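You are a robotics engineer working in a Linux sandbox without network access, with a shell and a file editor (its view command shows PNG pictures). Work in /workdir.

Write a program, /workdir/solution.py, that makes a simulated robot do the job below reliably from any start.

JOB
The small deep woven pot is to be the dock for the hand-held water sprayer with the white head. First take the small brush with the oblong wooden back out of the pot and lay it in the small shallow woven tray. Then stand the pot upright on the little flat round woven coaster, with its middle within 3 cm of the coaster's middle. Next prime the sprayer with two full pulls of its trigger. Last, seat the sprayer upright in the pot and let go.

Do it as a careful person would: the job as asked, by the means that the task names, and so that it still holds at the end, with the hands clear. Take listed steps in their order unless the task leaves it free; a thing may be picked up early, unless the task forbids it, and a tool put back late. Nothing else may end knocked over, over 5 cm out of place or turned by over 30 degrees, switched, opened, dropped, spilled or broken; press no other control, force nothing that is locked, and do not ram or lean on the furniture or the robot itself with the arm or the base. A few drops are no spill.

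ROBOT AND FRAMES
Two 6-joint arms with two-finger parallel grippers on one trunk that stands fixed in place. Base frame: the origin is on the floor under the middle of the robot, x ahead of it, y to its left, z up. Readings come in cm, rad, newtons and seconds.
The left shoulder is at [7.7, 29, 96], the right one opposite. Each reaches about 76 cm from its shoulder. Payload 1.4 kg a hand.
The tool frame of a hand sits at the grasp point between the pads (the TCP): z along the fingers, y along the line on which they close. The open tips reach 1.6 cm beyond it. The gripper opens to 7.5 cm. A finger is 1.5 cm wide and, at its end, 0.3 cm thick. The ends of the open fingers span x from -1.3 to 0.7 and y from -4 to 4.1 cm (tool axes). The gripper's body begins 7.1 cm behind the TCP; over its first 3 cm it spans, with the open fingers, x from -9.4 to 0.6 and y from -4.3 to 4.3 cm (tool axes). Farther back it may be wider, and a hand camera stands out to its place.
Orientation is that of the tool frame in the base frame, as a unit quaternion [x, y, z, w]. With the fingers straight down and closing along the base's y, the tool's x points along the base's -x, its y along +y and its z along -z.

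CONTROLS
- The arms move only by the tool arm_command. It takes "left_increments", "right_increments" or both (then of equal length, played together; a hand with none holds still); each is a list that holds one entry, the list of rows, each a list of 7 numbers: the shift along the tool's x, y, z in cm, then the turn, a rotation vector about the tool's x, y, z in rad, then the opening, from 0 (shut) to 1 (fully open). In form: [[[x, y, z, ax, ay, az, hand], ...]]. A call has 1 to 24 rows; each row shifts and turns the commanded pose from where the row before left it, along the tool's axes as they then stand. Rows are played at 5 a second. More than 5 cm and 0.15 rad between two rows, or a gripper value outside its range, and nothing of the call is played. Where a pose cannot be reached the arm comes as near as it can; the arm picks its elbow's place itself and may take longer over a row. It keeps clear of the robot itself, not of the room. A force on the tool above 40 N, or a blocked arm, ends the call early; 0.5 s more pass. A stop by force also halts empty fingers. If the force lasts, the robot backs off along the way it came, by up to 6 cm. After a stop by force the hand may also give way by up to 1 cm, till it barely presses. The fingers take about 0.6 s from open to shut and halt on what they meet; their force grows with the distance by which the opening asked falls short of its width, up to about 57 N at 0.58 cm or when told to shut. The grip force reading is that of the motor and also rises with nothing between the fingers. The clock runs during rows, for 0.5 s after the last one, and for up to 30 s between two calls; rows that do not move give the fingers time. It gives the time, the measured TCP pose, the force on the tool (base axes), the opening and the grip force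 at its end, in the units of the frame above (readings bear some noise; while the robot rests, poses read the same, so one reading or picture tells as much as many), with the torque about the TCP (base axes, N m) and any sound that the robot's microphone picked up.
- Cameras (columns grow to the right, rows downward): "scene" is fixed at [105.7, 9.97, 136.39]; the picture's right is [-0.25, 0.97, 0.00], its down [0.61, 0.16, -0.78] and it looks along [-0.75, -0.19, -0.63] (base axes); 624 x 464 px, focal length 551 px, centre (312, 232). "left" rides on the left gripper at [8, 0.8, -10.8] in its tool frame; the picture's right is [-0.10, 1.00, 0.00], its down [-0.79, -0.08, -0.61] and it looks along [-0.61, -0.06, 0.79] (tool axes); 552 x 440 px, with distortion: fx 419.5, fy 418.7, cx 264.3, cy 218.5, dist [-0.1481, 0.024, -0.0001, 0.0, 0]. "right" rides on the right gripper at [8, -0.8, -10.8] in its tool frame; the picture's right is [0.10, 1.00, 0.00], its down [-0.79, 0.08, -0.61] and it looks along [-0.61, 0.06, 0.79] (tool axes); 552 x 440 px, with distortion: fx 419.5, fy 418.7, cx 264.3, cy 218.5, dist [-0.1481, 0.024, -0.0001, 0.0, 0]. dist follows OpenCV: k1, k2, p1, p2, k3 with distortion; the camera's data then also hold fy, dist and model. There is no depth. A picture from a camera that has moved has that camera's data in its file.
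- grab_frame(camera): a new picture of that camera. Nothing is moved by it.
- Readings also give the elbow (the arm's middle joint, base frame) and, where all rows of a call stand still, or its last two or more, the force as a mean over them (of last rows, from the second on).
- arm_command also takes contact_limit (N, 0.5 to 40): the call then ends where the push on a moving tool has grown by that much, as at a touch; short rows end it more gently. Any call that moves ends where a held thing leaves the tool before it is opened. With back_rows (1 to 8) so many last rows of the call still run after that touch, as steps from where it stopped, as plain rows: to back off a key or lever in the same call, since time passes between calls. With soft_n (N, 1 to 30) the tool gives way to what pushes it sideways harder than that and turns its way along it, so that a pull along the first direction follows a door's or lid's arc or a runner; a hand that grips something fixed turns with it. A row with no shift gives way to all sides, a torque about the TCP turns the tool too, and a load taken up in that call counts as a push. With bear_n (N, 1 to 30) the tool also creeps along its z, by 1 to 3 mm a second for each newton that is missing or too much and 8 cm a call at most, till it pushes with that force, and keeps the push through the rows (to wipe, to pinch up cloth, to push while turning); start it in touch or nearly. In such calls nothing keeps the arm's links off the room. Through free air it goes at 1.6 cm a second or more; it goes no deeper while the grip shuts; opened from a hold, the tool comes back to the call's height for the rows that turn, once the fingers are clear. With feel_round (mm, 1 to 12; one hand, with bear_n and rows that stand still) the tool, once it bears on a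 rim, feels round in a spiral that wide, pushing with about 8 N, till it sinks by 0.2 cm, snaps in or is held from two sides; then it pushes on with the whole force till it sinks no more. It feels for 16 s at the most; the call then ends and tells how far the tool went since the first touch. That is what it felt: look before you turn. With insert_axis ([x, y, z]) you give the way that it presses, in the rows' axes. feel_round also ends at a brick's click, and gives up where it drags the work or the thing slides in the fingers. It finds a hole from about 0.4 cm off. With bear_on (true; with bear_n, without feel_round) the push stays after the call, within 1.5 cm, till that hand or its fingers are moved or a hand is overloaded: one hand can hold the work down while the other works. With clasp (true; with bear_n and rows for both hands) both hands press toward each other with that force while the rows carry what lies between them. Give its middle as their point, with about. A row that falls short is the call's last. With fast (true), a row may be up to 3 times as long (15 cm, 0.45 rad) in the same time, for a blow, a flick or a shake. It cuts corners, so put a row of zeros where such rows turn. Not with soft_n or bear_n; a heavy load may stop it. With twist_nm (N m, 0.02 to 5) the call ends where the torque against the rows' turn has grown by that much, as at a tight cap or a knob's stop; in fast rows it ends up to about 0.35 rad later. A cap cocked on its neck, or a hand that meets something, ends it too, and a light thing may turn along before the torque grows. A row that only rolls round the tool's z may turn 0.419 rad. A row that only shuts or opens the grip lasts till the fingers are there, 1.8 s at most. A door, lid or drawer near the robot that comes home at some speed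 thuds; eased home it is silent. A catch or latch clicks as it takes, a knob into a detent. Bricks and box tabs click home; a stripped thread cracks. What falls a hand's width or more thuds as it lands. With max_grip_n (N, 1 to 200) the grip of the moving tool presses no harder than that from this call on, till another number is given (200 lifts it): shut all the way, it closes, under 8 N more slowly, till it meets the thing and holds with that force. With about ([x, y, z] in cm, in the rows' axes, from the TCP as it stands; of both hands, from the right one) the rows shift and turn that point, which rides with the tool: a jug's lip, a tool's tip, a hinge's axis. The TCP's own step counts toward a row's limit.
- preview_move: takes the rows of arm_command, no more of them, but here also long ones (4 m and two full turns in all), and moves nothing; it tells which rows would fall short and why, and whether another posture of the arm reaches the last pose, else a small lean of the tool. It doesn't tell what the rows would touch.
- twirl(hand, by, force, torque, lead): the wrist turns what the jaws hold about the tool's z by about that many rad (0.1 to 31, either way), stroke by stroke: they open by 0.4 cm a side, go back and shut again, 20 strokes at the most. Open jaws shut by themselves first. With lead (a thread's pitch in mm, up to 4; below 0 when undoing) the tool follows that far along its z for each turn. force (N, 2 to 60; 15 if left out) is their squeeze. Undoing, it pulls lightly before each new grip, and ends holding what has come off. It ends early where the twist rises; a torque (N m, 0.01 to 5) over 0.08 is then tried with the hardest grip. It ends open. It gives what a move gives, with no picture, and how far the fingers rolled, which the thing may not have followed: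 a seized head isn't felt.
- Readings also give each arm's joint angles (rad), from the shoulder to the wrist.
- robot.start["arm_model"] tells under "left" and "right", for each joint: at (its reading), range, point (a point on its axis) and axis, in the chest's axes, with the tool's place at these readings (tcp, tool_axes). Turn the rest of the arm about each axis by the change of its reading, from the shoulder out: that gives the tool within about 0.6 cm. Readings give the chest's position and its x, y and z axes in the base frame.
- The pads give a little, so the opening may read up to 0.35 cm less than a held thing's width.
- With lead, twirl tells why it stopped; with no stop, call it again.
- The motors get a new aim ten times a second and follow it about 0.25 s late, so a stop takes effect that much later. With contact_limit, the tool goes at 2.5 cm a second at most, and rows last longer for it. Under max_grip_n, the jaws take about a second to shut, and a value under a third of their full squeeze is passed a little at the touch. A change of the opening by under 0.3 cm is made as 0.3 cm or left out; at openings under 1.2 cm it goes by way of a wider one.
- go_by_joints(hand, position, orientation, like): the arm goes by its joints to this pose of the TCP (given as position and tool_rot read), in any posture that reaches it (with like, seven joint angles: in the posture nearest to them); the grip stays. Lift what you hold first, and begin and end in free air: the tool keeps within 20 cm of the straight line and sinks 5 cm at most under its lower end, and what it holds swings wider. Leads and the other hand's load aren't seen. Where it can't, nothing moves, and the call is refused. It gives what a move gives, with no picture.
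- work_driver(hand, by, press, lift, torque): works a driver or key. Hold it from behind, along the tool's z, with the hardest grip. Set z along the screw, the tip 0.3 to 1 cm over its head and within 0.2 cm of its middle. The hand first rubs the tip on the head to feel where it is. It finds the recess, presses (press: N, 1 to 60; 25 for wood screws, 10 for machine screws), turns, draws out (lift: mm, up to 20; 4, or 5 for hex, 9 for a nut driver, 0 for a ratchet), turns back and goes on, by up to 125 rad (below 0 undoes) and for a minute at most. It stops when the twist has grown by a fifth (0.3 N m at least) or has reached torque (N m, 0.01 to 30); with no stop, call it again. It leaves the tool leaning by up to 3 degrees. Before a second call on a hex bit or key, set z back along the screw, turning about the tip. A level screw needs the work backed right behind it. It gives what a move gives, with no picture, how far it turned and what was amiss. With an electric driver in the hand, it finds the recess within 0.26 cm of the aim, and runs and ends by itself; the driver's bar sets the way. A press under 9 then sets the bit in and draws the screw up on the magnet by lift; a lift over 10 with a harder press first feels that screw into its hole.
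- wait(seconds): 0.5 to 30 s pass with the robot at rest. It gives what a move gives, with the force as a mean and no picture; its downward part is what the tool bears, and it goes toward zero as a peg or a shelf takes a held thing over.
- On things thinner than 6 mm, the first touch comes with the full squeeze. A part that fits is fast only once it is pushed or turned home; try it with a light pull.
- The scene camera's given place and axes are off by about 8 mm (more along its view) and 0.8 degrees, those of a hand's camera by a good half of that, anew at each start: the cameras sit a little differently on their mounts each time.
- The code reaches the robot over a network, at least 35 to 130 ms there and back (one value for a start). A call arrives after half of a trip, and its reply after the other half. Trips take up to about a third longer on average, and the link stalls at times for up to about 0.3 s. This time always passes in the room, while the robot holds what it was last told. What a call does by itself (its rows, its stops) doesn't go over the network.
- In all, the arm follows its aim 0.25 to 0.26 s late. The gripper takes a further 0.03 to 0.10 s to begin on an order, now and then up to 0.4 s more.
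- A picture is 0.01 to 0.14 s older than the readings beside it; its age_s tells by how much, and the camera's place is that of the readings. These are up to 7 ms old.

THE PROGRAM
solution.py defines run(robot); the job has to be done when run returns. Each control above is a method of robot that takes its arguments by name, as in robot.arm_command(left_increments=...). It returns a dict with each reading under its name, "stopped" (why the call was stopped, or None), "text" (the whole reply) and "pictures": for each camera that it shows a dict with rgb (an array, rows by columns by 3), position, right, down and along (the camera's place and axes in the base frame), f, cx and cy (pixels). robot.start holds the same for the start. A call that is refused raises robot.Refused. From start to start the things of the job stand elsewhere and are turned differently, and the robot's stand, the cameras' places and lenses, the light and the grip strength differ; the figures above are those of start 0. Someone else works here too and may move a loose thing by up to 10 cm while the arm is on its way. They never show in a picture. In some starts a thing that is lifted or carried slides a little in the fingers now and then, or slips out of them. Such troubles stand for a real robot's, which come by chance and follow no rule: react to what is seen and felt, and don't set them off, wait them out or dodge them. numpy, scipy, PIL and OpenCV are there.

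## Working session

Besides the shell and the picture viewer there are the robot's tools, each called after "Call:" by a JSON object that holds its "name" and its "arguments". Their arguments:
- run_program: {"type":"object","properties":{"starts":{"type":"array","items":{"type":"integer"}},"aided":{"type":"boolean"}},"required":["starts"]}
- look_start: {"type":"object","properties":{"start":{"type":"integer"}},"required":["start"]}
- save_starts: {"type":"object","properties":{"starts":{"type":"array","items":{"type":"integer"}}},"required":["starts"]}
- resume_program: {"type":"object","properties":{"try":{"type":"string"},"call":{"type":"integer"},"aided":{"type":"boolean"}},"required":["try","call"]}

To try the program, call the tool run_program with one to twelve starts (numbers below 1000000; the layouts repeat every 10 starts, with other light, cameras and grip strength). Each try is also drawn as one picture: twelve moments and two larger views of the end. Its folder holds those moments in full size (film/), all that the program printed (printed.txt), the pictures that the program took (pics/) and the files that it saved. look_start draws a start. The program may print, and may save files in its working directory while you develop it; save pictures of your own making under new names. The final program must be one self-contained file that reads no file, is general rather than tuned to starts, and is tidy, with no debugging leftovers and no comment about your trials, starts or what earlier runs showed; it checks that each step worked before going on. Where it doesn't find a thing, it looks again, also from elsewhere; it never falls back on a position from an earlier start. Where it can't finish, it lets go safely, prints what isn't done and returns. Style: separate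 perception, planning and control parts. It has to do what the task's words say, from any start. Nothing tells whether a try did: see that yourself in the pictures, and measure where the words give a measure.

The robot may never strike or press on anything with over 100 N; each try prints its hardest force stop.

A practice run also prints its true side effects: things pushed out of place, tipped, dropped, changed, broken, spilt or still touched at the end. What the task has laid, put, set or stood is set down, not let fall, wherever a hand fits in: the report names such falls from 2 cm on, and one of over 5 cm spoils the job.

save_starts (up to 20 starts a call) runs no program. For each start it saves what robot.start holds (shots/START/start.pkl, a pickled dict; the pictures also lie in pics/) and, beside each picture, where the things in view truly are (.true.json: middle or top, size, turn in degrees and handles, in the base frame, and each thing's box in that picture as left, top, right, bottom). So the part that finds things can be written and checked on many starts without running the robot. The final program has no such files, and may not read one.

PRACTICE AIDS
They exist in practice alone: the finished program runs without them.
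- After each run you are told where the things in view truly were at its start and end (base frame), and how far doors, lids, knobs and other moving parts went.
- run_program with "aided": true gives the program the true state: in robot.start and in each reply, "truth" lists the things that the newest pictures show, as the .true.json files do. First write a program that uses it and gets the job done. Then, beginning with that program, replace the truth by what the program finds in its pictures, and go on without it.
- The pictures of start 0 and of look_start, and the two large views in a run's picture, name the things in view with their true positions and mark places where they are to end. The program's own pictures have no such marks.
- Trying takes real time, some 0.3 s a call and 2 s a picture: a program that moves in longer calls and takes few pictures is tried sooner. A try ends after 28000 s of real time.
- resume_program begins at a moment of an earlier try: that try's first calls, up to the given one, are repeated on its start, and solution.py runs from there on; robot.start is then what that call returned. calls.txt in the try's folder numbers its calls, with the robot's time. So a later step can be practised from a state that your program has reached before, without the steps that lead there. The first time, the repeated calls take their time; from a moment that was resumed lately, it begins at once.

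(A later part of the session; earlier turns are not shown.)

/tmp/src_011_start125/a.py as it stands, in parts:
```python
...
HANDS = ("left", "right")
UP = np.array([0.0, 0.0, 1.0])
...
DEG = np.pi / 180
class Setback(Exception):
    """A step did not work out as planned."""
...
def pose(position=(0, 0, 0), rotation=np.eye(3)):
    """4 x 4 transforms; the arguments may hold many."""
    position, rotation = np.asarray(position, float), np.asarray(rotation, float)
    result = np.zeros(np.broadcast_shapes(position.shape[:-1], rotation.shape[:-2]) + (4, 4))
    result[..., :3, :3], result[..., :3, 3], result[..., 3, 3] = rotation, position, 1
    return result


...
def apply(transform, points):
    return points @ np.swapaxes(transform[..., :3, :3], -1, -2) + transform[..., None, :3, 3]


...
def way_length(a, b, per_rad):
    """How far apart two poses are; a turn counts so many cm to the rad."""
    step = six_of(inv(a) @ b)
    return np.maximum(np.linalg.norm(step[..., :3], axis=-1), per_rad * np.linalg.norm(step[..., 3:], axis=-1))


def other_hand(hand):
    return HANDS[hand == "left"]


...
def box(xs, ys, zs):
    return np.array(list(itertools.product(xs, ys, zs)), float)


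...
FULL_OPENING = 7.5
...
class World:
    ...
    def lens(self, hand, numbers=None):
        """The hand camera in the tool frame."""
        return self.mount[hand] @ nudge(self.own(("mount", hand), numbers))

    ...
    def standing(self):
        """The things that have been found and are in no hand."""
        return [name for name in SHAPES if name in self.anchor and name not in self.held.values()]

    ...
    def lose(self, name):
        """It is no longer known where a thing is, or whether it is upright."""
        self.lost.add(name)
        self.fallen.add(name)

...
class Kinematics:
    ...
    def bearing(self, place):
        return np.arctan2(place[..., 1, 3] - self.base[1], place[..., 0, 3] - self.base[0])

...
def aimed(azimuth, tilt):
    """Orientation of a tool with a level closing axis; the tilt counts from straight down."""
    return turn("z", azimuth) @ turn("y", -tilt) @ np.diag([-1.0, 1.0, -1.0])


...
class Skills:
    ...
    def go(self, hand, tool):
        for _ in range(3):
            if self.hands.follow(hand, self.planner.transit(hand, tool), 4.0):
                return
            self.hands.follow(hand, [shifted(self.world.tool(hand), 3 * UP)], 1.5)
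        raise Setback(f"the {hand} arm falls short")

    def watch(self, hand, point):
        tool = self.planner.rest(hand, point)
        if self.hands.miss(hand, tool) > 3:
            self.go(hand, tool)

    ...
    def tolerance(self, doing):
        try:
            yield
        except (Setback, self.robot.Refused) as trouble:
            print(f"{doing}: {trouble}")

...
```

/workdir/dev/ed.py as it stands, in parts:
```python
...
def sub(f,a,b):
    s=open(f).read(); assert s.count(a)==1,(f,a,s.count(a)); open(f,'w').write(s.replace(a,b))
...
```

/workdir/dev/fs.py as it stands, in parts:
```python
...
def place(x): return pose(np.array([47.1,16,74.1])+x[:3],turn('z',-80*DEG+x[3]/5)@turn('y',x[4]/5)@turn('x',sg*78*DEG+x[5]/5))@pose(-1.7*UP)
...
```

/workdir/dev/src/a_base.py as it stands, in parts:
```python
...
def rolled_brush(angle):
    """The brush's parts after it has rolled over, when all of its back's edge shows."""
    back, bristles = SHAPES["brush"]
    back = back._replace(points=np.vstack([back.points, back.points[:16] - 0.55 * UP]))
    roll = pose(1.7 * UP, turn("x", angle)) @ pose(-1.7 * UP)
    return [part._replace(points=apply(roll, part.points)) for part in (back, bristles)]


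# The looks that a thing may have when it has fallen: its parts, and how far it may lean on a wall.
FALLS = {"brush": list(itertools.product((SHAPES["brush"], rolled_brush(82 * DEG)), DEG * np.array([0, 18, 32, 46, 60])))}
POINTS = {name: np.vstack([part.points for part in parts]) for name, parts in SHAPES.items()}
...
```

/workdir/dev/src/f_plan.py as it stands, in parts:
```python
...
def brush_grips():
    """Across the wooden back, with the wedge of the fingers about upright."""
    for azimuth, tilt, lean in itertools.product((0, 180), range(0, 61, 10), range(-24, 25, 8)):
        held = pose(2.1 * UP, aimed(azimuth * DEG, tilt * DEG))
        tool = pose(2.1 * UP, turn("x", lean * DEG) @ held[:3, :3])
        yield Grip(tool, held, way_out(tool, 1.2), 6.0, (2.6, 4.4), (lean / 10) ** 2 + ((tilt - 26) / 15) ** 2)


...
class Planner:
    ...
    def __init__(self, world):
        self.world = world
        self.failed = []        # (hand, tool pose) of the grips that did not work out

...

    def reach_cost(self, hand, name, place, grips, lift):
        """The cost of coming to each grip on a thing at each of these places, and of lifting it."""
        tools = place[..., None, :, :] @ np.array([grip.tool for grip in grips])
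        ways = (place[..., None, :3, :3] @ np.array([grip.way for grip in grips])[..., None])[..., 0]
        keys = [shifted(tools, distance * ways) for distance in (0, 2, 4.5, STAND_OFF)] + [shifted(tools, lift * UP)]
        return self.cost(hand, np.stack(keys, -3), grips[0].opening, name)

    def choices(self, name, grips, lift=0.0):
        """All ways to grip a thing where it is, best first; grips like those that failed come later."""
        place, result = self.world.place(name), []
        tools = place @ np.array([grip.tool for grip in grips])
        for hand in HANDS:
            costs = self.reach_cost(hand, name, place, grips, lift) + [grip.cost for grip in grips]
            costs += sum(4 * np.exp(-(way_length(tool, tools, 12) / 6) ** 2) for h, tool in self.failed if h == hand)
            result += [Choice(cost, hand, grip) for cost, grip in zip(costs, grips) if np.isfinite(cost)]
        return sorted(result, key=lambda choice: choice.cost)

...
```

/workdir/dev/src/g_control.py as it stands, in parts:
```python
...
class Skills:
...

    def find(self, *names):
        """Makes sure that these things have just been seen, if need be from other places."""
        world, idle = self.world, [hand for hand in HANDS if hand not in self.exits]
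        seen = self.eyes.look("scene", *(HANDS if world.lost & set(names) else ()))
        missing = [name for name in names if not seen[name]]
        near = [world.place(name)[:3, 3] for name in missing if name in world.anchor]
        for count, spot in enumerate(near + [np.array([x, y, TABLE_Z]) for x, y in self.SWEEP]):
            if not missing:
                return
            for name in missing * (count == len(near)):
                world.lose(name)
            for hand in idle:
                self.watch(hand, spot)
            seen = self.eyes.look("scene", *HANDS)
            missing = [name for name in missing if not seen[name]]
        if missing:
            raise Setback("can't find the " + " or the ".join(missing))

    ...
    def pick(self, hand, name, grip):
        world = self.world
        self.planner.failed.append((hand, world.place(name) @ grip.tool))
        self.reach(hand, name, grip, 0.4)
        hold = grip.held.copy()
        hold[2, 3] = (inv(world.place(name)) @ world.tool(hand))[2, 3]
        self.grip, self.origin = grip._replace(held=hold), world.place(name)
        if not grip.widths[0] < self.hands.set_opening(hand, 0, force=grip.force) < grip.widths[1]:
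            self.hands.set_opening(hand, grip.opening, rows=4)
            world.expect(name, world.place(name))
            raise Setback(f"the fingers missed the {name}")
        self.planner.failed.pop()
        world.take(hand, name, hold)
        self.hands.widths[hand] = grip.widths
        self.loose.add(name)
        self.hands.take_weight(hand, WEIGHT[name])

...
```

```bash
cd /workdir/dev; cat devtail.py build.sh fb.py ed.py rp.py 2>&1; ls; ls ../runs 2>/dev/null | tail -30
```

```text
# ---- development only ----
import pickle as _pk, time as _tm, traceback as _tb
_N={'small bristle brush':'brush','small woven tray':'tray','woven pot':'pot','woven coaster':'coaster','water sprayer':'sprayer'}
class _Rec:
    def __init__(s,robot): s._r=robot; s.start=robot.start; s.Refused=robot.Refused; s.log=[('start',{},s._pack(robot.start))]
    def _pack(s,r):
        r=dict(r); r['pictures']={c:{**p,'rgb':cv2.imencode('.png',np.ascontiguousarray(p['rgb']))[1]} for c,p in (r.get('pictures') or {}).items()}; return r
    def __getattr__(s,n):
        def f(**k):
            _hook(s.job,n,k)
            try: r=getattr(s._r,n)(**k)
            except s.Refused as e: s.log.append((n,k,{'refused':str(e)})); raise
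            s.log.append((n,k,s._pack(r))); return r
        return f
def run(robot):
    rec=_Rec(robot)
    rec.job=Job(rec)
    try: rec.job.run()
    except Exception: _tb.print_exc()
    finally: _pk.dump(rec.log,open('log.pkl','wb'))

_MODE="@MODE@"
_S={}
def _hook(job,n,k):
    w=job.world
    if 'rng' not in _S:
        _S['rng']=r=np.random.default_rng(int(abs(w.read['left'][0,3]*977+w.read['right'][1,3]*7919)*100))
        _S['slip']={m:int(r.integers(0,{'brush':6,'pot':5,'sprayer':6}[m])) for m in ('brush','pot','sprayer') if m in _MODE}
        _S['move']={i:(m,r.uniform(4,10),r.uniform(0,6.28)) for i,m in zip((int(r.integers(2,30)),int(r.integers(2,30)),int(r.integers(35,60)),int(r.integers(70,110))),(str(r.choice(['pot','tray'])),'tray',str(r.choice(['pot','coaster'])),str(r.choice(['sprayer','sprayer','pot']))))} if 'move' in _MODE else {}
        _S['i']=0
    r=_S['rng']; _S['i']+=1
    if n!='arm_command': return
    for i in [i for i in _S['move'] if i<=_S['i']]:
        m,d,a=_S['move'].pop(i)
        if m in w.standing() and not job.exits and not any(gap(w.tool(h),w.place(m))<18 for h in HANDS):
            for o in [m]+[o for o in w.standing() if w.base_of(o)==m or o==w.base_of(m)]: w.anchor[o]=shifted(w.anchor[o],(d*np.cos(a),d*np.sin(a),0))
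            print('[belief of',m,'shifted',round(d),'at call',_S['i'],']')
    for h in list(job.hands.widths):
        m=w.held[h]; rows=k.get(h+'_increments',[[]])[0]
        if m in _S['slip'] and len(rows)>3 and 'max_grip_n' not in k:
            _S['slip'][m]-=1
            if _S['slip'][m]<0:
                del _S['slip'][m]; j=int(r.integers(0,len(rows)-1))
                for row in rows[j:j+4]: row[6]=(w.opening[h]+.55)/7.5
                print('[made',m,'slip at call',_S['i'],']')
#!/bin/bash
cd /workdir/dev; cat src/*.py > /workdir/solution.py
[ "$1" = final ] || sed "s/@MODE@/$1/" devtail.py >> /workdir/solution.py
python -c "import ast;ast.parse(open('/workdir/solution.py').read())" && wc -l /workdir/solution.py
"""brush attitude search on recorded pictures: fb.py RUN call,call call,call ... (replays the run's own code up to there, searches with the present code)"""
import sys,os,subprocess,pickle
run_=sys.argv[1]; groups=[[int(x) for x in g.split(',')] for g in sys.argv[2:]]
f=f'/tmp/state_{run_}.pkl'
if not os.path.exists(f): subprocess.run(['python','rp.py',run_,'-s','-r','0,400'],stdout=subprocess.DEVNULL)
from lib import *
S=pickle.load(open(f,'rb')); L=load(run_); ims=[]
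for g in groups:
    w=World(unpack(L[0][2])); st,T=S[min(i for i in S if i>=g[-1])]; w.__dict__.update({k:v for k,v in st.items()}); w.parts=dict(SHAPES)
    w.anchor['brush']=w.anchor['pot'].copy() if gap(T['brush'],T['pot'])<8 else T['brush']; w.lose('brush'); e=Eyes(None,w)
    pics=[Picture(c,p) for i in g for c,p in unpack(L[i][2])['pictures'].items()]; o=[]; t0=time.time()
    for parts,lean in FALLS['brush']:
        views=[(e.sighting(p,'brush',parts),inv(w.eye(p))) for p in pics]
        sc,pl=e.search(views,'brush',turn('y',lean)); o.append((sc,[q is parts for q in dict((id(q),q) for q,_ in FALLS['brush']).values()].index(True),round(lean/DEG),round(lean_of(pl)/DEG)))
    seen=e.relocate(pics,'brush'); pl=w.place('brush')
    tb=[t for i in range(g[-1]) for t in L[i][2].get('truth') or [] if t['name']=='small bristle brush' and 'centre' in t][-1]
    print(g,seen,' '.join(f'{s:.2f}:s{k}l{l}' for s,k,l,m in sorted(o)[::-1][:5]),'| err',np.round(apply(pl,np.array([[0,0,1.7]]))[0]-tb['centre'],1),f"yaw {wrapped(yaw_of(pl)-tb['yaw']*DEG,np.pi)/DEG:.0f} lean {lean_of(pl)/DEG:.0f} true tilt {tb['tilt']} {time.time()-t0:.1f}s")
    for p in pics:
        E=inv(w.eye(p)); c=p.project(apply(E@pl,np.array([[0,0,2.]])))[0]; s=float(p.scale((E@pl)[:3,3])); im=p.rgb.astype(np.uint8)
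        M=np.array([[15/s,0,150-c[0]*15/s],[0,15/s,110-c[1]*15/s]]); cue=(p.cue('wood',s)*255).astype(np.uint8)
        a=cv2.warpAffine(im,M,(300,220),flags=cv2.INTER_CUBIC); b=cv2.cvtColor(cv2.warpAffine(cue,M,(300,220)),cv2.COLOR_GRAY2RGB)
        h=cv2.convexHull(np.round(p.project(apply(E@pl,w.parts['brush'][0].points))@M[:,:2].T+M[:,2]).astype(np.int32))
        for x in (a,b): cv2.polylines(x,[h],True,(0,255,0) if p.camera in seen else (255,0,0),1)
        cv2.putText(a,f'{g[0]} {p.camera}',(3,14),0,.5,(255,255,0),1); ims.append(np.hstack([a,b]))
mont(ims,'../view/a.png',3)
P='src/f_plan.py'; G='src/g_control.py'; D='src/d_world.py'; A='src/a_base.py'; B='src/b_picture.py'
def sub(f,a,b):
    s=open(f).read(); assert s.count(a)==1,(f,a,s.count(a)); open(f,'w').write(s.replace(a,b))
def between(f,a,b,new):
    s=open(f).read(); i=s.index(a); j=s.index(b,i); open(f,'w').write(s[:i]+new+s[j:])
"""replay a logged run:  rp.py RUN [-v] [-r lo,hi] [-p call,call,...] [-f (follow the log even if the code differs)]"""
import sys,os,glob
run_=sys.argv[1]
if '-n' not in sys.argv:
    d=f'/tmp/src_{run_}'; os.makedirs(d,exist_ok=True); open(d+'/a.py','w').write(open(f'/workdir/runs/{run_}/solution.py').read().split('# ---- development only')[0]); os.environ['SRC']=d
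from lib import *
import inspect
V='-v' in sys.argv
PICS=[int(x) for x in sys.argv[sys.argv.index('-p')+1].split(',')] if '-p' in sys.argv else []
LO,HI=[int(x) for x in sys.argv[sys.argv.index('-r')+1].split(',')] if '-r' in sys.argv else (0,max(PICS)+3 if PICS else 9999)
L=load(run_); ZOOM=[sys.argv[sys.argv.index('-m')+1]] if '-m' in sys.argv else None
_t=open(f'/workdir/runs/{run_}/solution.py').read()
if '_MODE=' in _t: exec(_t[_t.index('_MODE='):])
class End(BaseException): pass
class R:
    class Refused(Exception): pass
    def __init__(s): s.start=unpack(L[0][2]); s.i=0; s.T=truth_poses(s.start.get('truth',[])); s.calls=[0,0,0]
    def __getattr__(s,n):
        def f(**k):
            if '_hook' in globals(): _hook(job,n,k)
            s.i+=1
            if s.i>=len(L) or s.i>HI: raise End
            if L[s.i][0]!=n or (n=='grab_frame' and k!=L[s.i][1]): print('DIVERGED at',s.i,n,L[s.i][0]); raise End
            r=L[s.i][2]; s.calls.append(s.i)
            if 'refused' in r: raise s.Refused(r['refused'])
            s.T.update(truth_poses(r.get('truth') or []))
            if n=='arm_command' and V and s.i>=LO:
                h='left' if 'left_increments' in k else 'right'; rows=np.array(L[s.i][1][h+'_increments'][0]); p=job.world.read[h]
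                for row in rows: p=p@nudge(row[:6])
                e=(tcp(r,h)-p)[:3,3]; ang=np.linalg.norm(vector_of(tcp(r,h)[:3,:3]@p[:3,:3].T))/DEG
                fn=[f.function for f in inspect.stack(0)[2:9] if f.function not in ('follow','advance','send','<lambda>','run','<genexpr>','<module>')][:2]
                print(f"{s.i:3d} {h[0]} {'/'.join(fn[::-1])} n{len(rows)} at{np.round(r[h+'_position'],1)} m{np.round(e,1)} {ang:.0f}d o{r[h+'_opening']:.2f} F{np.round(r[h+'_ft_force']).astype(int)}",r['stopped'] or '','REACH' if 'out of reach' in r['text'] else '',r.get('heard',''))
            return unpack(r)
        return f
import copy; STATES={}
rob=R(); job=Job(rob); ims=[]
_study=Eyes.study
def study(self,pics):
    if '-s' in sys.argv: STATES[rob.i]=({k:copy.deepcopy(v) for k,v in self.world.__dict__.items() if k not in ('arms','parts')},dict(rob.T))
    w=self.world; TR.clear(); before={n:w.place(n) for n in w.anchor}; seen=_study(self,pics); o=''
    for p,i in zip(pics,rob.calls[-len(pics):]):
        o+=f' {i}{p.camera[0]}: '+', '.join(trtext(t) for t in TR if t['pic'] is p)
        if i in PICS:
            im=p.rgb.astype(np.uint8)
            for t in TR:
                if t['pic'] is p:
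                    draw(im,p,SHAPES[t['name']],t['pre'],(255,0,0),1)
                    if t['match']: draw(im,p,SHAPES[t['name']],t['place'],(0,255,0) if t['ok'] else (255,0,255),1)
            if '-m' in sys.argv:
                E=inv(w.eye(p)); draw(im,p,[Part('x',q.points) for q in SHAPES['sprayer'][4:]],E@w.place('sprayer'),(0,255,255),1)
                for h in HANDS:
                    if np.linalg.norm((w.tool(h)-w.place('sprayer'))[:2,3])<12: draw(im,p,[Part('x',finger(sd,w.opening[h],True)) for sd in (-1,1)],E@w.tool(h),(255,255,0),1)
                if p.camera!=ZOOM[0]: 
                    c=p.project(apply(E@w.place('sprayer'),np.array([[0,0,16.]])))[0].astype(int); x0,y0=max(0,c[0]-92),max(0,c[1]-73); im=cv2.resize(im[y0:y0+146,x0:x0+184],None,fx=3,fy=3,interpolation=cv2.INTER_CUBIC)
            cv2.putText(im,f'{i} {p.camera}',(5,18),0,.6,(255,255,0),2); ims.append(im)
    o+=' ||'
    for n in SHAPES:
        if seen[n] and n in rob.T: e=err(w,n,rob.T); o+=f" {n[:3]}{'*'*(n in w.held.values())}({e[0]:.1f},{e[1]:.1f}"+(f',{e[2]:.0f}d' if n in YAW_PERIOD else '')+(f',t{e[3]:.0f}' if abs(e[3])>2.5 else '')+')'
        if n in before and gap(before[n],w.place(n))>1.5 and rob.i: o+=f' JUMP {n[:3]} {gap(before[n],w.place(n)):.1f}'
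    if '-t' in sys.argv:
        for p in pics:
            h=p.camera
            if h in HANDS:
                for n in ('sprayer','pot','brush'):
                    if n in w.anchor and h in seen[n] and np.linalg.norm((w.place(n)-w.tool(h))[:2,3])<12:
                        t=inv(w.place(n))@w.tool(h); z=t[:3,2]; o+=f'\n        {h} in {n}: {np.round(t[:3,3],1)} az {np.arctan2(z[1],z[0])/DEG:.0f} tilt {np.arccos(-z[2])/DEG:.0f} roll {np.arcsin(t[2,1])/DEG:.0f}'
    if rob.i>=LO and (V or 'JUMP' in o): print('   ',o)
    return seen
Eyes.study=study
try: job.run()
except End: pass
if ims: mont(ims,'../view/a.png',3)
if '-s' in sys.argv: pickle.dump(STATES,open(f'/tmp/state_{run_}.pkl','wb'))
arm.py
build.sh
devtail.py
ed.py
ev.py
explib.py
fb.py
fr.py
fr2.py
fs.py
he1.py
he2.py
he3.py
he4.py
hz.py
kin.py
ld.py
ld2.py
ld3.py
lib.py
mont.py
pnp.py
pr.py
pv.py
q1.py
rect.py
rp.py
src
t1.py
t2.py
t3.py
t4.py
t5.py
t6.py
t7.py
t8.py
t9.py
007_start8
007_start9
008_start3
008_start5
008_start7
008_start8
009_start103
009_start106
009_start107
009_start108
010_start110
010_start111
010_start112
010_start113
010_start114
010_start115
010_start118
010_start119
011_start119
011_start120
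011_start121
011_start122
011_start123
011_start124
011_start125
011_start126
011_start127
011_start128
011_start129
011_start130
```

```bash
cd /workdir/dev; python - <<'E' 2>&1 | tail
from ed import *
sub(A,"back.points[:16] - 0.55 * UP","back.points[:16] - 0.75 * UP")
sub(A,"rolled_brush(82 * DEG)","rolled_brush(73 * DEG)")
E
python fb.py 011_start125 25,26,27 30,31,32 39,40 46,47 2>&1 | tail; cat lib.py | head -80
```

```text
[25, 26, 27] set() 0.77:s1l0 0.70:s1l18 0.69:s1l32 0.66:s0l60 0.52:s0l46 | err [ 0.7 -2.2 -0.4] yaw 80 lean 0 true tilt 78 6.6s
[30, 31, 32] set() 1.25:s1l0 1.18:s1l18 1.03:s0l32 0.98:s0l18 0.97:s1l32 | err [ 0.7 -2.2 -0.4] yaw 80 lean 0 true tilt 78 6.1s
[39, 40] {'left', 'scene'} 1.32:s1l32 1.28:s1l46 1.20:s1l18 1.17:s1l0 0.98:s1l60 | err [ 1.5 -1.3  1.5] yaw 4 lean 33 true tilt 78 4.7s
[46, 47] {'left', 'scene'} 1.07:s1l0 1.00:s1l32 0.98:s1l18 0.98:s1l46 0.83:s0l60 | err [-0.  -0.1 -0. ] yaw -2 lean 0 true tilt 78 4.7s
import glob,pickle,json,sys,os,time
for _f in sorted(glob.glob(os.environ.get('SRC','/workdir/dev/src')+'/*.py')): exec(compile(open(_f).read(),_f,'exec'))
from mont import mont
np.set_printoptions(precision=2,suppress=True,linewidth=200)
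NAMES={'small bristle brush':'brush','small woven tray':'tray','woven pot':'pot','woven coaster':'coaster','water sprayer':'sprayer'}
YAW_PERIOD={'brush':np.pi,'sprayer':2*np.pi}
def truth_poses(T):
    o={}
    for t in T:
        if t['name'] in NAMES and 'centre' in t:
            n=NAMES[t['name']]; y=t['yaw']*DEG+(np.pi if n=='sprayer' else 0)
            o[n]=pose([*t['centre'][:2],t['foot_top_z'][0]],turn('z',y)@turn('y',t.get('tilt',0)*DEG))
    return o
def draw(im,pic,parts,place,col=(0,255,0),k=2):
    for p in parts:
        if p.cue:
            h=cv2.convexHull(np.round(((pic.project(apply(place,p.points))+.5)*k-.5)*16).astype(np.int32))
            cv2.polylines(im,[h],True,col,1,cv2.LINE_AA,4)
def big(pic,k=2): return cv2.resize(pic.rgb.astype(np.uint8),None,fx=k,fy=k,interpolation=cv2.INTER_CUBIC)
def tcp(r,h): return pose(r[h+'_position'],Rotation.from_quat(r[h+'_tool_rot']).as_matrix())
def shot(s): return pickle.load(open(f'/workdir/shots/{s}/start.pkl','rb'))
def shot_truth(s): return truth_poses(json.load(open(f'/workdir/shots/{s}/pics/000_scene.true.json'))['things'])
def unpack(r):
    r=dict(r); r['pictures']={c:{**p,'rgb':cv2.imdecode(p['rgb'],1)} for c,p in r['pictures'].items()}; return r
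def load(run): return pickle.load(open(glob.glob(f'/workdir/runs/{run}')[0]+'/log.pkl','rb'))
def err(w,n,T):
    e=(w.place(n)-T[n])[:2,3]; ye=wrapped(yaw_of(w.place(n))-yaw_of(T[n]),YAW_PERIOD.get(n,1e-9))/DEG
    return np.r_[e,ye,(lean_of(w.place(n))-lean_of(T[n]))/DEG]
LAST={}
fit0=Sighting.fit
def _fit2(self,place,cov):
    m=fit0(self,place,cov); LAST.update(match=m,pre=place,place=self.stepped(place,np.linalg.solve(inv(4*cov)+m.matrix,m.vector)) if m else None,sighting=self); return m
Sighting.fit=_fit2
TR=[]
track0=Eyes.track
def _track(self,pic,n):
    LAST.clear(); r=track0(self,pic,n)
    if LAST: TR.append(dict(LAST,name=n,cam=pic.camera,ok=r,pic=pic))
    return r
Eyes.track=_track
def trtext(t): m=t['match']; return f"{t['name'][:3]}{'' if t['ok'] else ' XX'} {m.count if m else 0}/{m.share if m else 0:.2f}"
```

View /workdir/view/a.png

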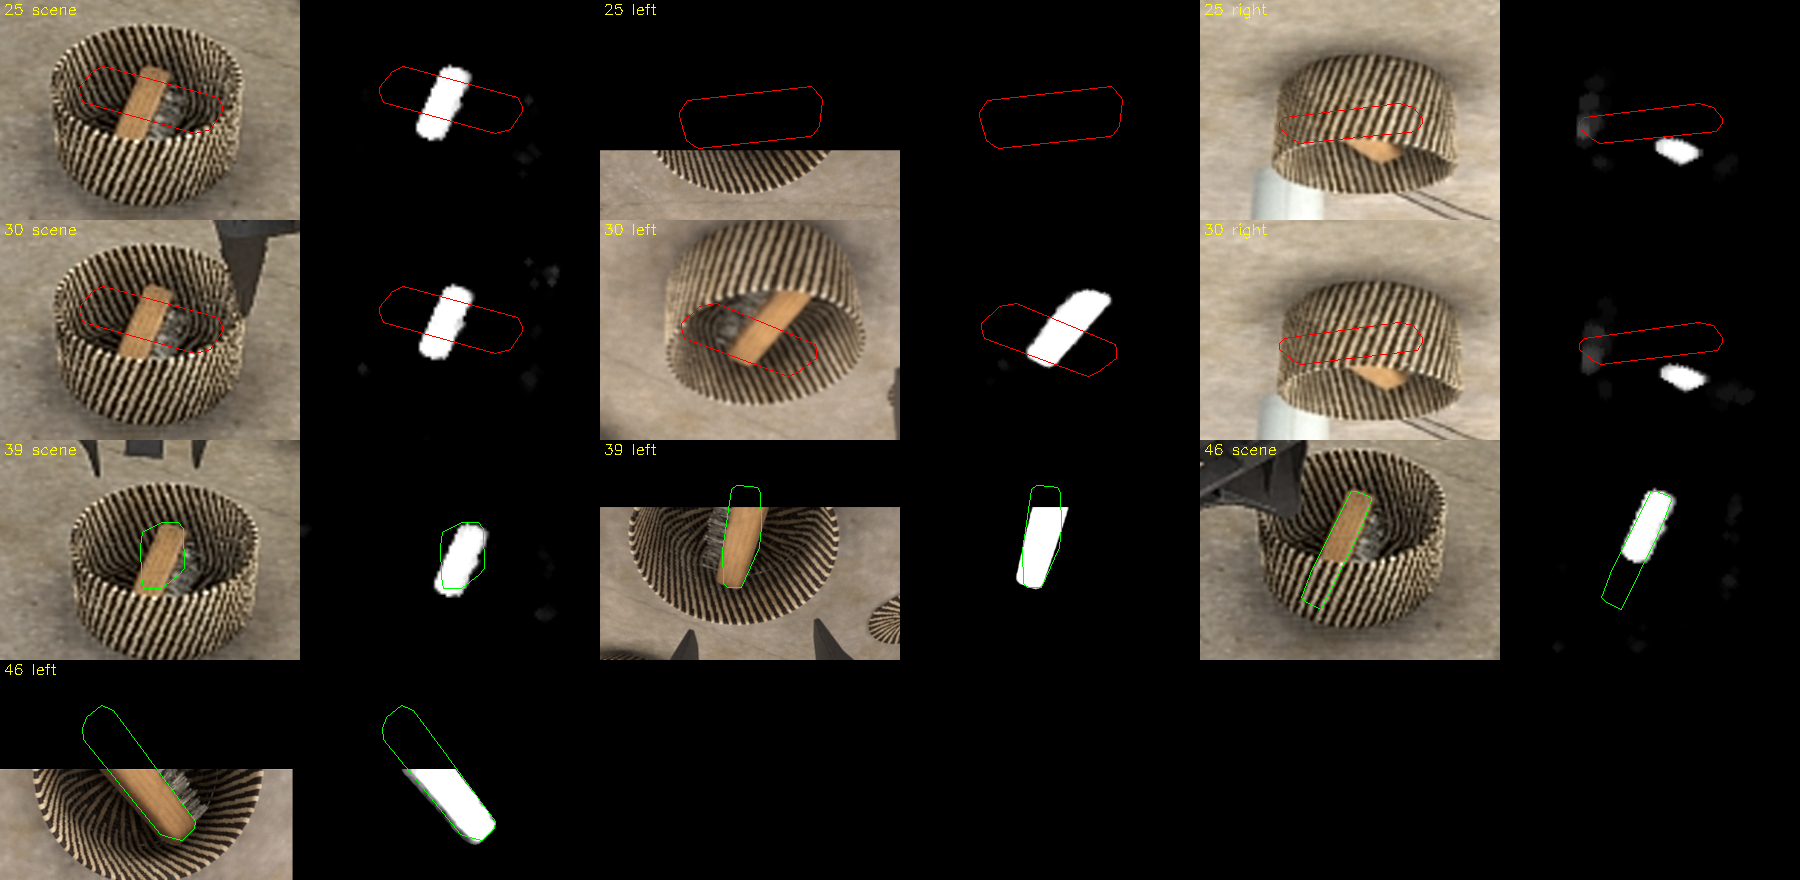

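```bash
cd /workdir/dev; python - <<'E' 2>&1 | tail
from ed import *
sub(P,'''    def reach_cost(self''','''    def overhead(self, spot):
        """The hand and the pose with which a camera looks down on a spot, each time from elsewhere."""
        options = []
        for hand in HANDS:
            azimuths = self.world.arms[hand].bearing(pose(spot)) + DEG * np.array([-35, 0, 35])
            azimuths, tilts, distances = box(azimuths, DEG * np.arange(-20, 41, 10), (25, 29)).T
            spots_seen = apply(self.world.lens(hand), distances[:, None] * (0, -0.18, 1))
            tools = pose(spot, aimed(azimuths, tilts)) @ pose(-spots_seen)
            costs = self.cost(hand, tools[:, None], FULL_OPENING, None) + 6 * tilts + self.worn(hand, tools)
            options.append((costs.min(), hand, tools[np.argmin(costs)]))
        cost, hand, tool = min(options, key=lambda option: option[0])
        if np.isinf(cost):
            raise Setback("no camera can look down on that spot")
        self.tried.append((hand, tool))
        return hand, tool

    def worn(self, hand, tools):
        """The cost of poses for being like those that were tried before."""
        return sum(4 * np.exp(-(way_length(tool, tools, 12) / 6) ** 2) for h, tool in self.tried if h == hand)

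    def reach_cost(self''')
sub(P,'''            costs += sum(4 * np.exp(-(way_length(tool, tools, 12) / 6) ** 2) for h, tool in self.failed if h == hand)
''','''            costs += self.worn(hand, tools)
''')
sub(P,"self.failed = []        # (hand, tool pose) of the grips that did not work out","self.tried = []         # (hand, tool pose) of the grips that did not work out, and of views")
s=open(G).read().replace("self.planner.failed","self.planner.tried"); open(G,'w').write(s)
sub(P,"range(0, 61, 10), range(-24, 25, 8)","range(-50, 71, 10), range(-24, 25, 8)")
sub(G,'''    def find(self, *names):
        """Makes sure that these things have just been seen, if need be from other places."""
        world, idle = self.world, [hand for hand in HANDS if hand not in self.exits]
''','''    def look_down_on(self, name):
        """Brings a camera over a thing that has fallen, and has it sought anew from there."""
        spot = self.world.place(name)[:3, 3]
        hand, tool = self.planner.overhead(spot)
        self.watch(other_hand(hand), spot)
        self.go(hand, tool)
        self.world.lose(name)

    def find(self, *names):
        """Makes sure that these things have just been seen, if need be from other places."""
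        world, idle = self.world, [hand for hand in HANDS if hand not in self.exits]
        for name in set(names) & set(FALLS) & world.fallen & set(world.standing()):
            with self.tolerance(f"Looking down on the {name}"):
                self.look_down_on(name)
''')
E
grep -n "failed" src/*.py *.py | head; cat t8.py | head -40; cat hz.py
```

```text
src/f_plan.py:149:        """All ways to grip a thing where it is, best first; grips like those that failed come later."""
from lib import *
for s in range(10):
    d=shot(s); T=shot_truth(s); w=World(d); P=Planner(w); o=f'{s}'; t0=time.time()
    for n in SHAPES: w.expect(n,T[n])
    def desc(g,pl): t=pl@g.tool; return f"az{np.arctan2(-t[0,1],t[1,1])/DEG:4.0f} t{np.arccos(-t[2,2])/DEG:3.0f}"
    for n,b in (('brush','tray'),('pot','coaster'),('prime',0),('sprayer','pot')):
        if n=='prime':
            c,h,g=P.choices('sprayer',GRIPS['trigger'])[0]; o+=f' | prime {c:.1f} {h[0]} {desc(g,w.place("sprayer"))}'; continue
        ch=P.transfer(n,P.goals(n,b))
        if ch is None: o+=f' | {n} NONE'; w.expect(n,w.place(b)); continue
        c,h,g=ch; c2,goal=P.best_goal(h,n,g,P.goals(n,b))
        o+=f' | {n[:3]} {c:.1f} {h[0]} {desc(g,w.place(n))} > {desc(g,goal)} off{gap(goal,w.place(b)):.1f}'
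        for hh,t in ((h,w.place(n)@g.held),(other_hand(h),P.rest(other_hand(h),P.MIDDLE))): w.read[hh]=t; w.posture[hh]=w.arms[hh].posture(t)[0]
        w.take(h,n,g.held); w.opening[h]=3
        try: way=np.array(P.carry(h,goal)); z=way[:,2,3]-72-g.held[2,3]; o+=f' z{z[0]:.1f},{z.max():.1f},{z[-1]:.1f}'
        except Setback as e: o+=str(e)
        w.release(h); w.expect(n,goal)
    print(o,f'{time.time()-t0:.1f}s')
t0=time.time(); g=P.parking('sprayer'); print(len(g[0]),time.time()-t0); ch=P.transfer('sprayer',g); print(ch.cost,ch.hand,time.time()-t0)
"""hazards from the truth of aided runs: hz.py GLOB"""
from lib import *
for d in sorted(glob.glob(f'/workdir/runs/{sys.argv[1]}*')):
    L=pickle.load(open(d+'/log.pkl','rb')); last={}; rel={}; out=[]; held=None
    for i,(n,k,r) in enumerate(L):
        if 'refused' in r: out.append(f'{i} refused '+r['refused'][:100]); continue
        if 'left_position' not in r: continue
        if r.get('stopped'): out.append(f'{i} '+r['stopped'][:70])
        was=held; held=None
        for h in HANDS:
            if r[h+'_finger_force']>20 and .1<r[h+'_opening']<4.3:
                held=(h,'pot' if r[h+'_opening']<1.9 else 'sprayer' if r[h+'_position'][2]>85 and not (was and was[1]=='brush') else 'brush'); held=was if was and was[0]==h else held
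        for t in r.get('truth') or []:
            if t['name'] not in NAMES or 'centre' not in t: continue
            nm=NAMES[t['name']]; c=np.array(t['centre'],float); tl=t.get('tilt',0)
            dist=min(np.linalg.norm(tcp(r,h)[:3,3]-c) for h in HANDS)
            if held and held[1]==nm:
                h=held[0]; x=(inv(tcp(r,h))@[*c,1])[:3]
                if nm in rel and (np.linalg.norm(x-rel[nm][0])>.7 or abs(tl-rel[nm][1])>6): out.append(f"{i} {nm} in hand {np.round(x-rel[nm][0],1)} tilt {rel[nm][1]}->{tl} o{r[h+'_opening']} foot {t['foot_top_z'][0]}")
                rel[nm]=(x,tl)
            else:
                if nm in last and (np.linalg.norm(c-last[nm][0])>1 or abs(tl-last[nm][1])>6): out.append(f"{i} {nm} {'(was held) '*(nm in rel)}moved {np.round(c-last[nm][0],1)} since {last[nm][2]} tilt {last[nm][1]}->{tl} yaw {last[nm][3]}->{t['yaw']} hand {dist:.0f}")
                rel.pop(nm,None)
            last[nm]=(c,tl,i,t['yaw'])
    print(os.path.basename(d),len(L),'calls',*['\n   '+o for o in out[:12]])
```

```bash
cd /workdir/dev; python t8.py 2>&1 | tail -12; ./build.sh brush
```

```text
0 | bru 1.8 r az  90 t 20 > az  60 t 20 off0.0 z8.4,8.4,4.9 | pot 0.5 r az  30 t 45 > az  20 t 45 off0.0 z2.7,2.7,2.7 | prime 1.2 r az  -0 t 84 | spr 0.9 r az  80 t 90 > az  50 t 90 off0.0 z8.6,8.6,8.6 2.0s
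1 | bru 1.8 r az  90 t 20 > az  40 t 20 off0.0 z8.4,8.4,4.9 | pot 0.5 r az  30 t 45 > az  20 t 45 off0.0 z2.7,2.7,2.7 | prime 1.6 l az  -0 t 78 | spr 0.7 r az  80 t 90 > az  50 t 90 off0.0 z8.6,8.6,8.6 2.2s
2 | bru 2.2 r az  90 t 20 > az  40 t 20 off0.0 z8.4,8.4,4.9 | pot 0.5 r az  15 t 45 > az  15 t 45 off0.0 z2.7,2.7,2.7 | prime 0.3 r az  -0 t 90 | spr 1.4 r az  70 t 90 > az  30 t 90 off0.0 z8.6,8.6,8.6 1.6s
3 | bru 2.1 r az  90 t 20 > az  40 t 20 off0.0 z8.4,8.4,4.9 | pot 3.2 r az  30 t 53 > az  60 t 53 off0.0 z2.7,2.7,2.7 | prime 0.3 r az  -0 t 90 | spr 1.2 r az  70 t 90 > az  40 t 90 off0.0 z8.8,8.8,8.6 2.8s
4 | bru 2.1 r az  90 t 20 > az  40 t 20 off0.0 z8.4,8.4,4.9 | pot 1.5 r az  30 t 45 > az  40 t 45 off0.0 z2.7,2.7,2.7 | prime 0.3 r az  -0 t 90 | spr 1.1 r az  80 t 90 > az  40 t 90 off0.0 z8.6,8.6,8.6 2.3s
5 | bru 3.0 l az -90 t 30 > az -70 t 30 off0.0 z8.4,8.4,4.9 | pot 1.0 l az -30 t 45 > az -60 t 45 off0.0 z2.7,2.7,2.7 | prime 1.6 l az  -0 t 78 | spr 3.6 l az  50 t 90 > az  10 t 90 off0.0 z8.6,8.6,8.6 2.7s
6 | bru 3.5 r az  90 t 30 > az  30 t 30 off0.0 z8.4,8.4,4.9 | pot 21.8 r az  30 t 60 > az  60 t 60 off0.8 z2.7,2.7,2.7 | prime 0.2 l az  -0 t 90 | spr 1.8 r az  60 t 90 > az  40 t 90 off0.0 z8.7,8.7,8.6 2.7s
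7 | bru 3.2 r az  90 t 30 > az  50 t 30 off0.0 z8.4,8.4,4.9 | pot 17.9 l az -30 t 60 > az -40 t 60 off0.8 z2.7,2.7,2.7 | prime 0.3 l az  -0 t 84 | spr 1.7 r az  60 t 90 > az  40 t 90 off0.0 z8.7,8.7,8.6 3.1s
8 | bru 1.8 r az  90 t 20 > az  60 t 20 off0.0 z8.4,8.4,4.9 | pot 1.7 l az -45 t 45 > az -55 t 45 off0.0 z2.7,2.7,2.7 | prime 1.4 l az  -0 t 84 | spr 1.2 r az  70 t 90 > az  50 t 90 off0.0 z8.6,8.6,8.6 2.8s
9 | bru 2.0 r az  90 t 20 > az  40 t 20 off0.0 z8.4,8.4,4.9 | pot 0.5 r az  15 t 45 > az  15 t 45 off0.0 z2.7,2.7,2.7 | prime 0.5 l az  -0 t 84 | spr 1.7 r az  60 t 90 > az  40 t 90 off0.0 z8.6,8.6,8.6 2.2s
480 0.6205494403839111
1.874580572446975 right 1.0418403148651123
1522 /workdir/solution.py
```

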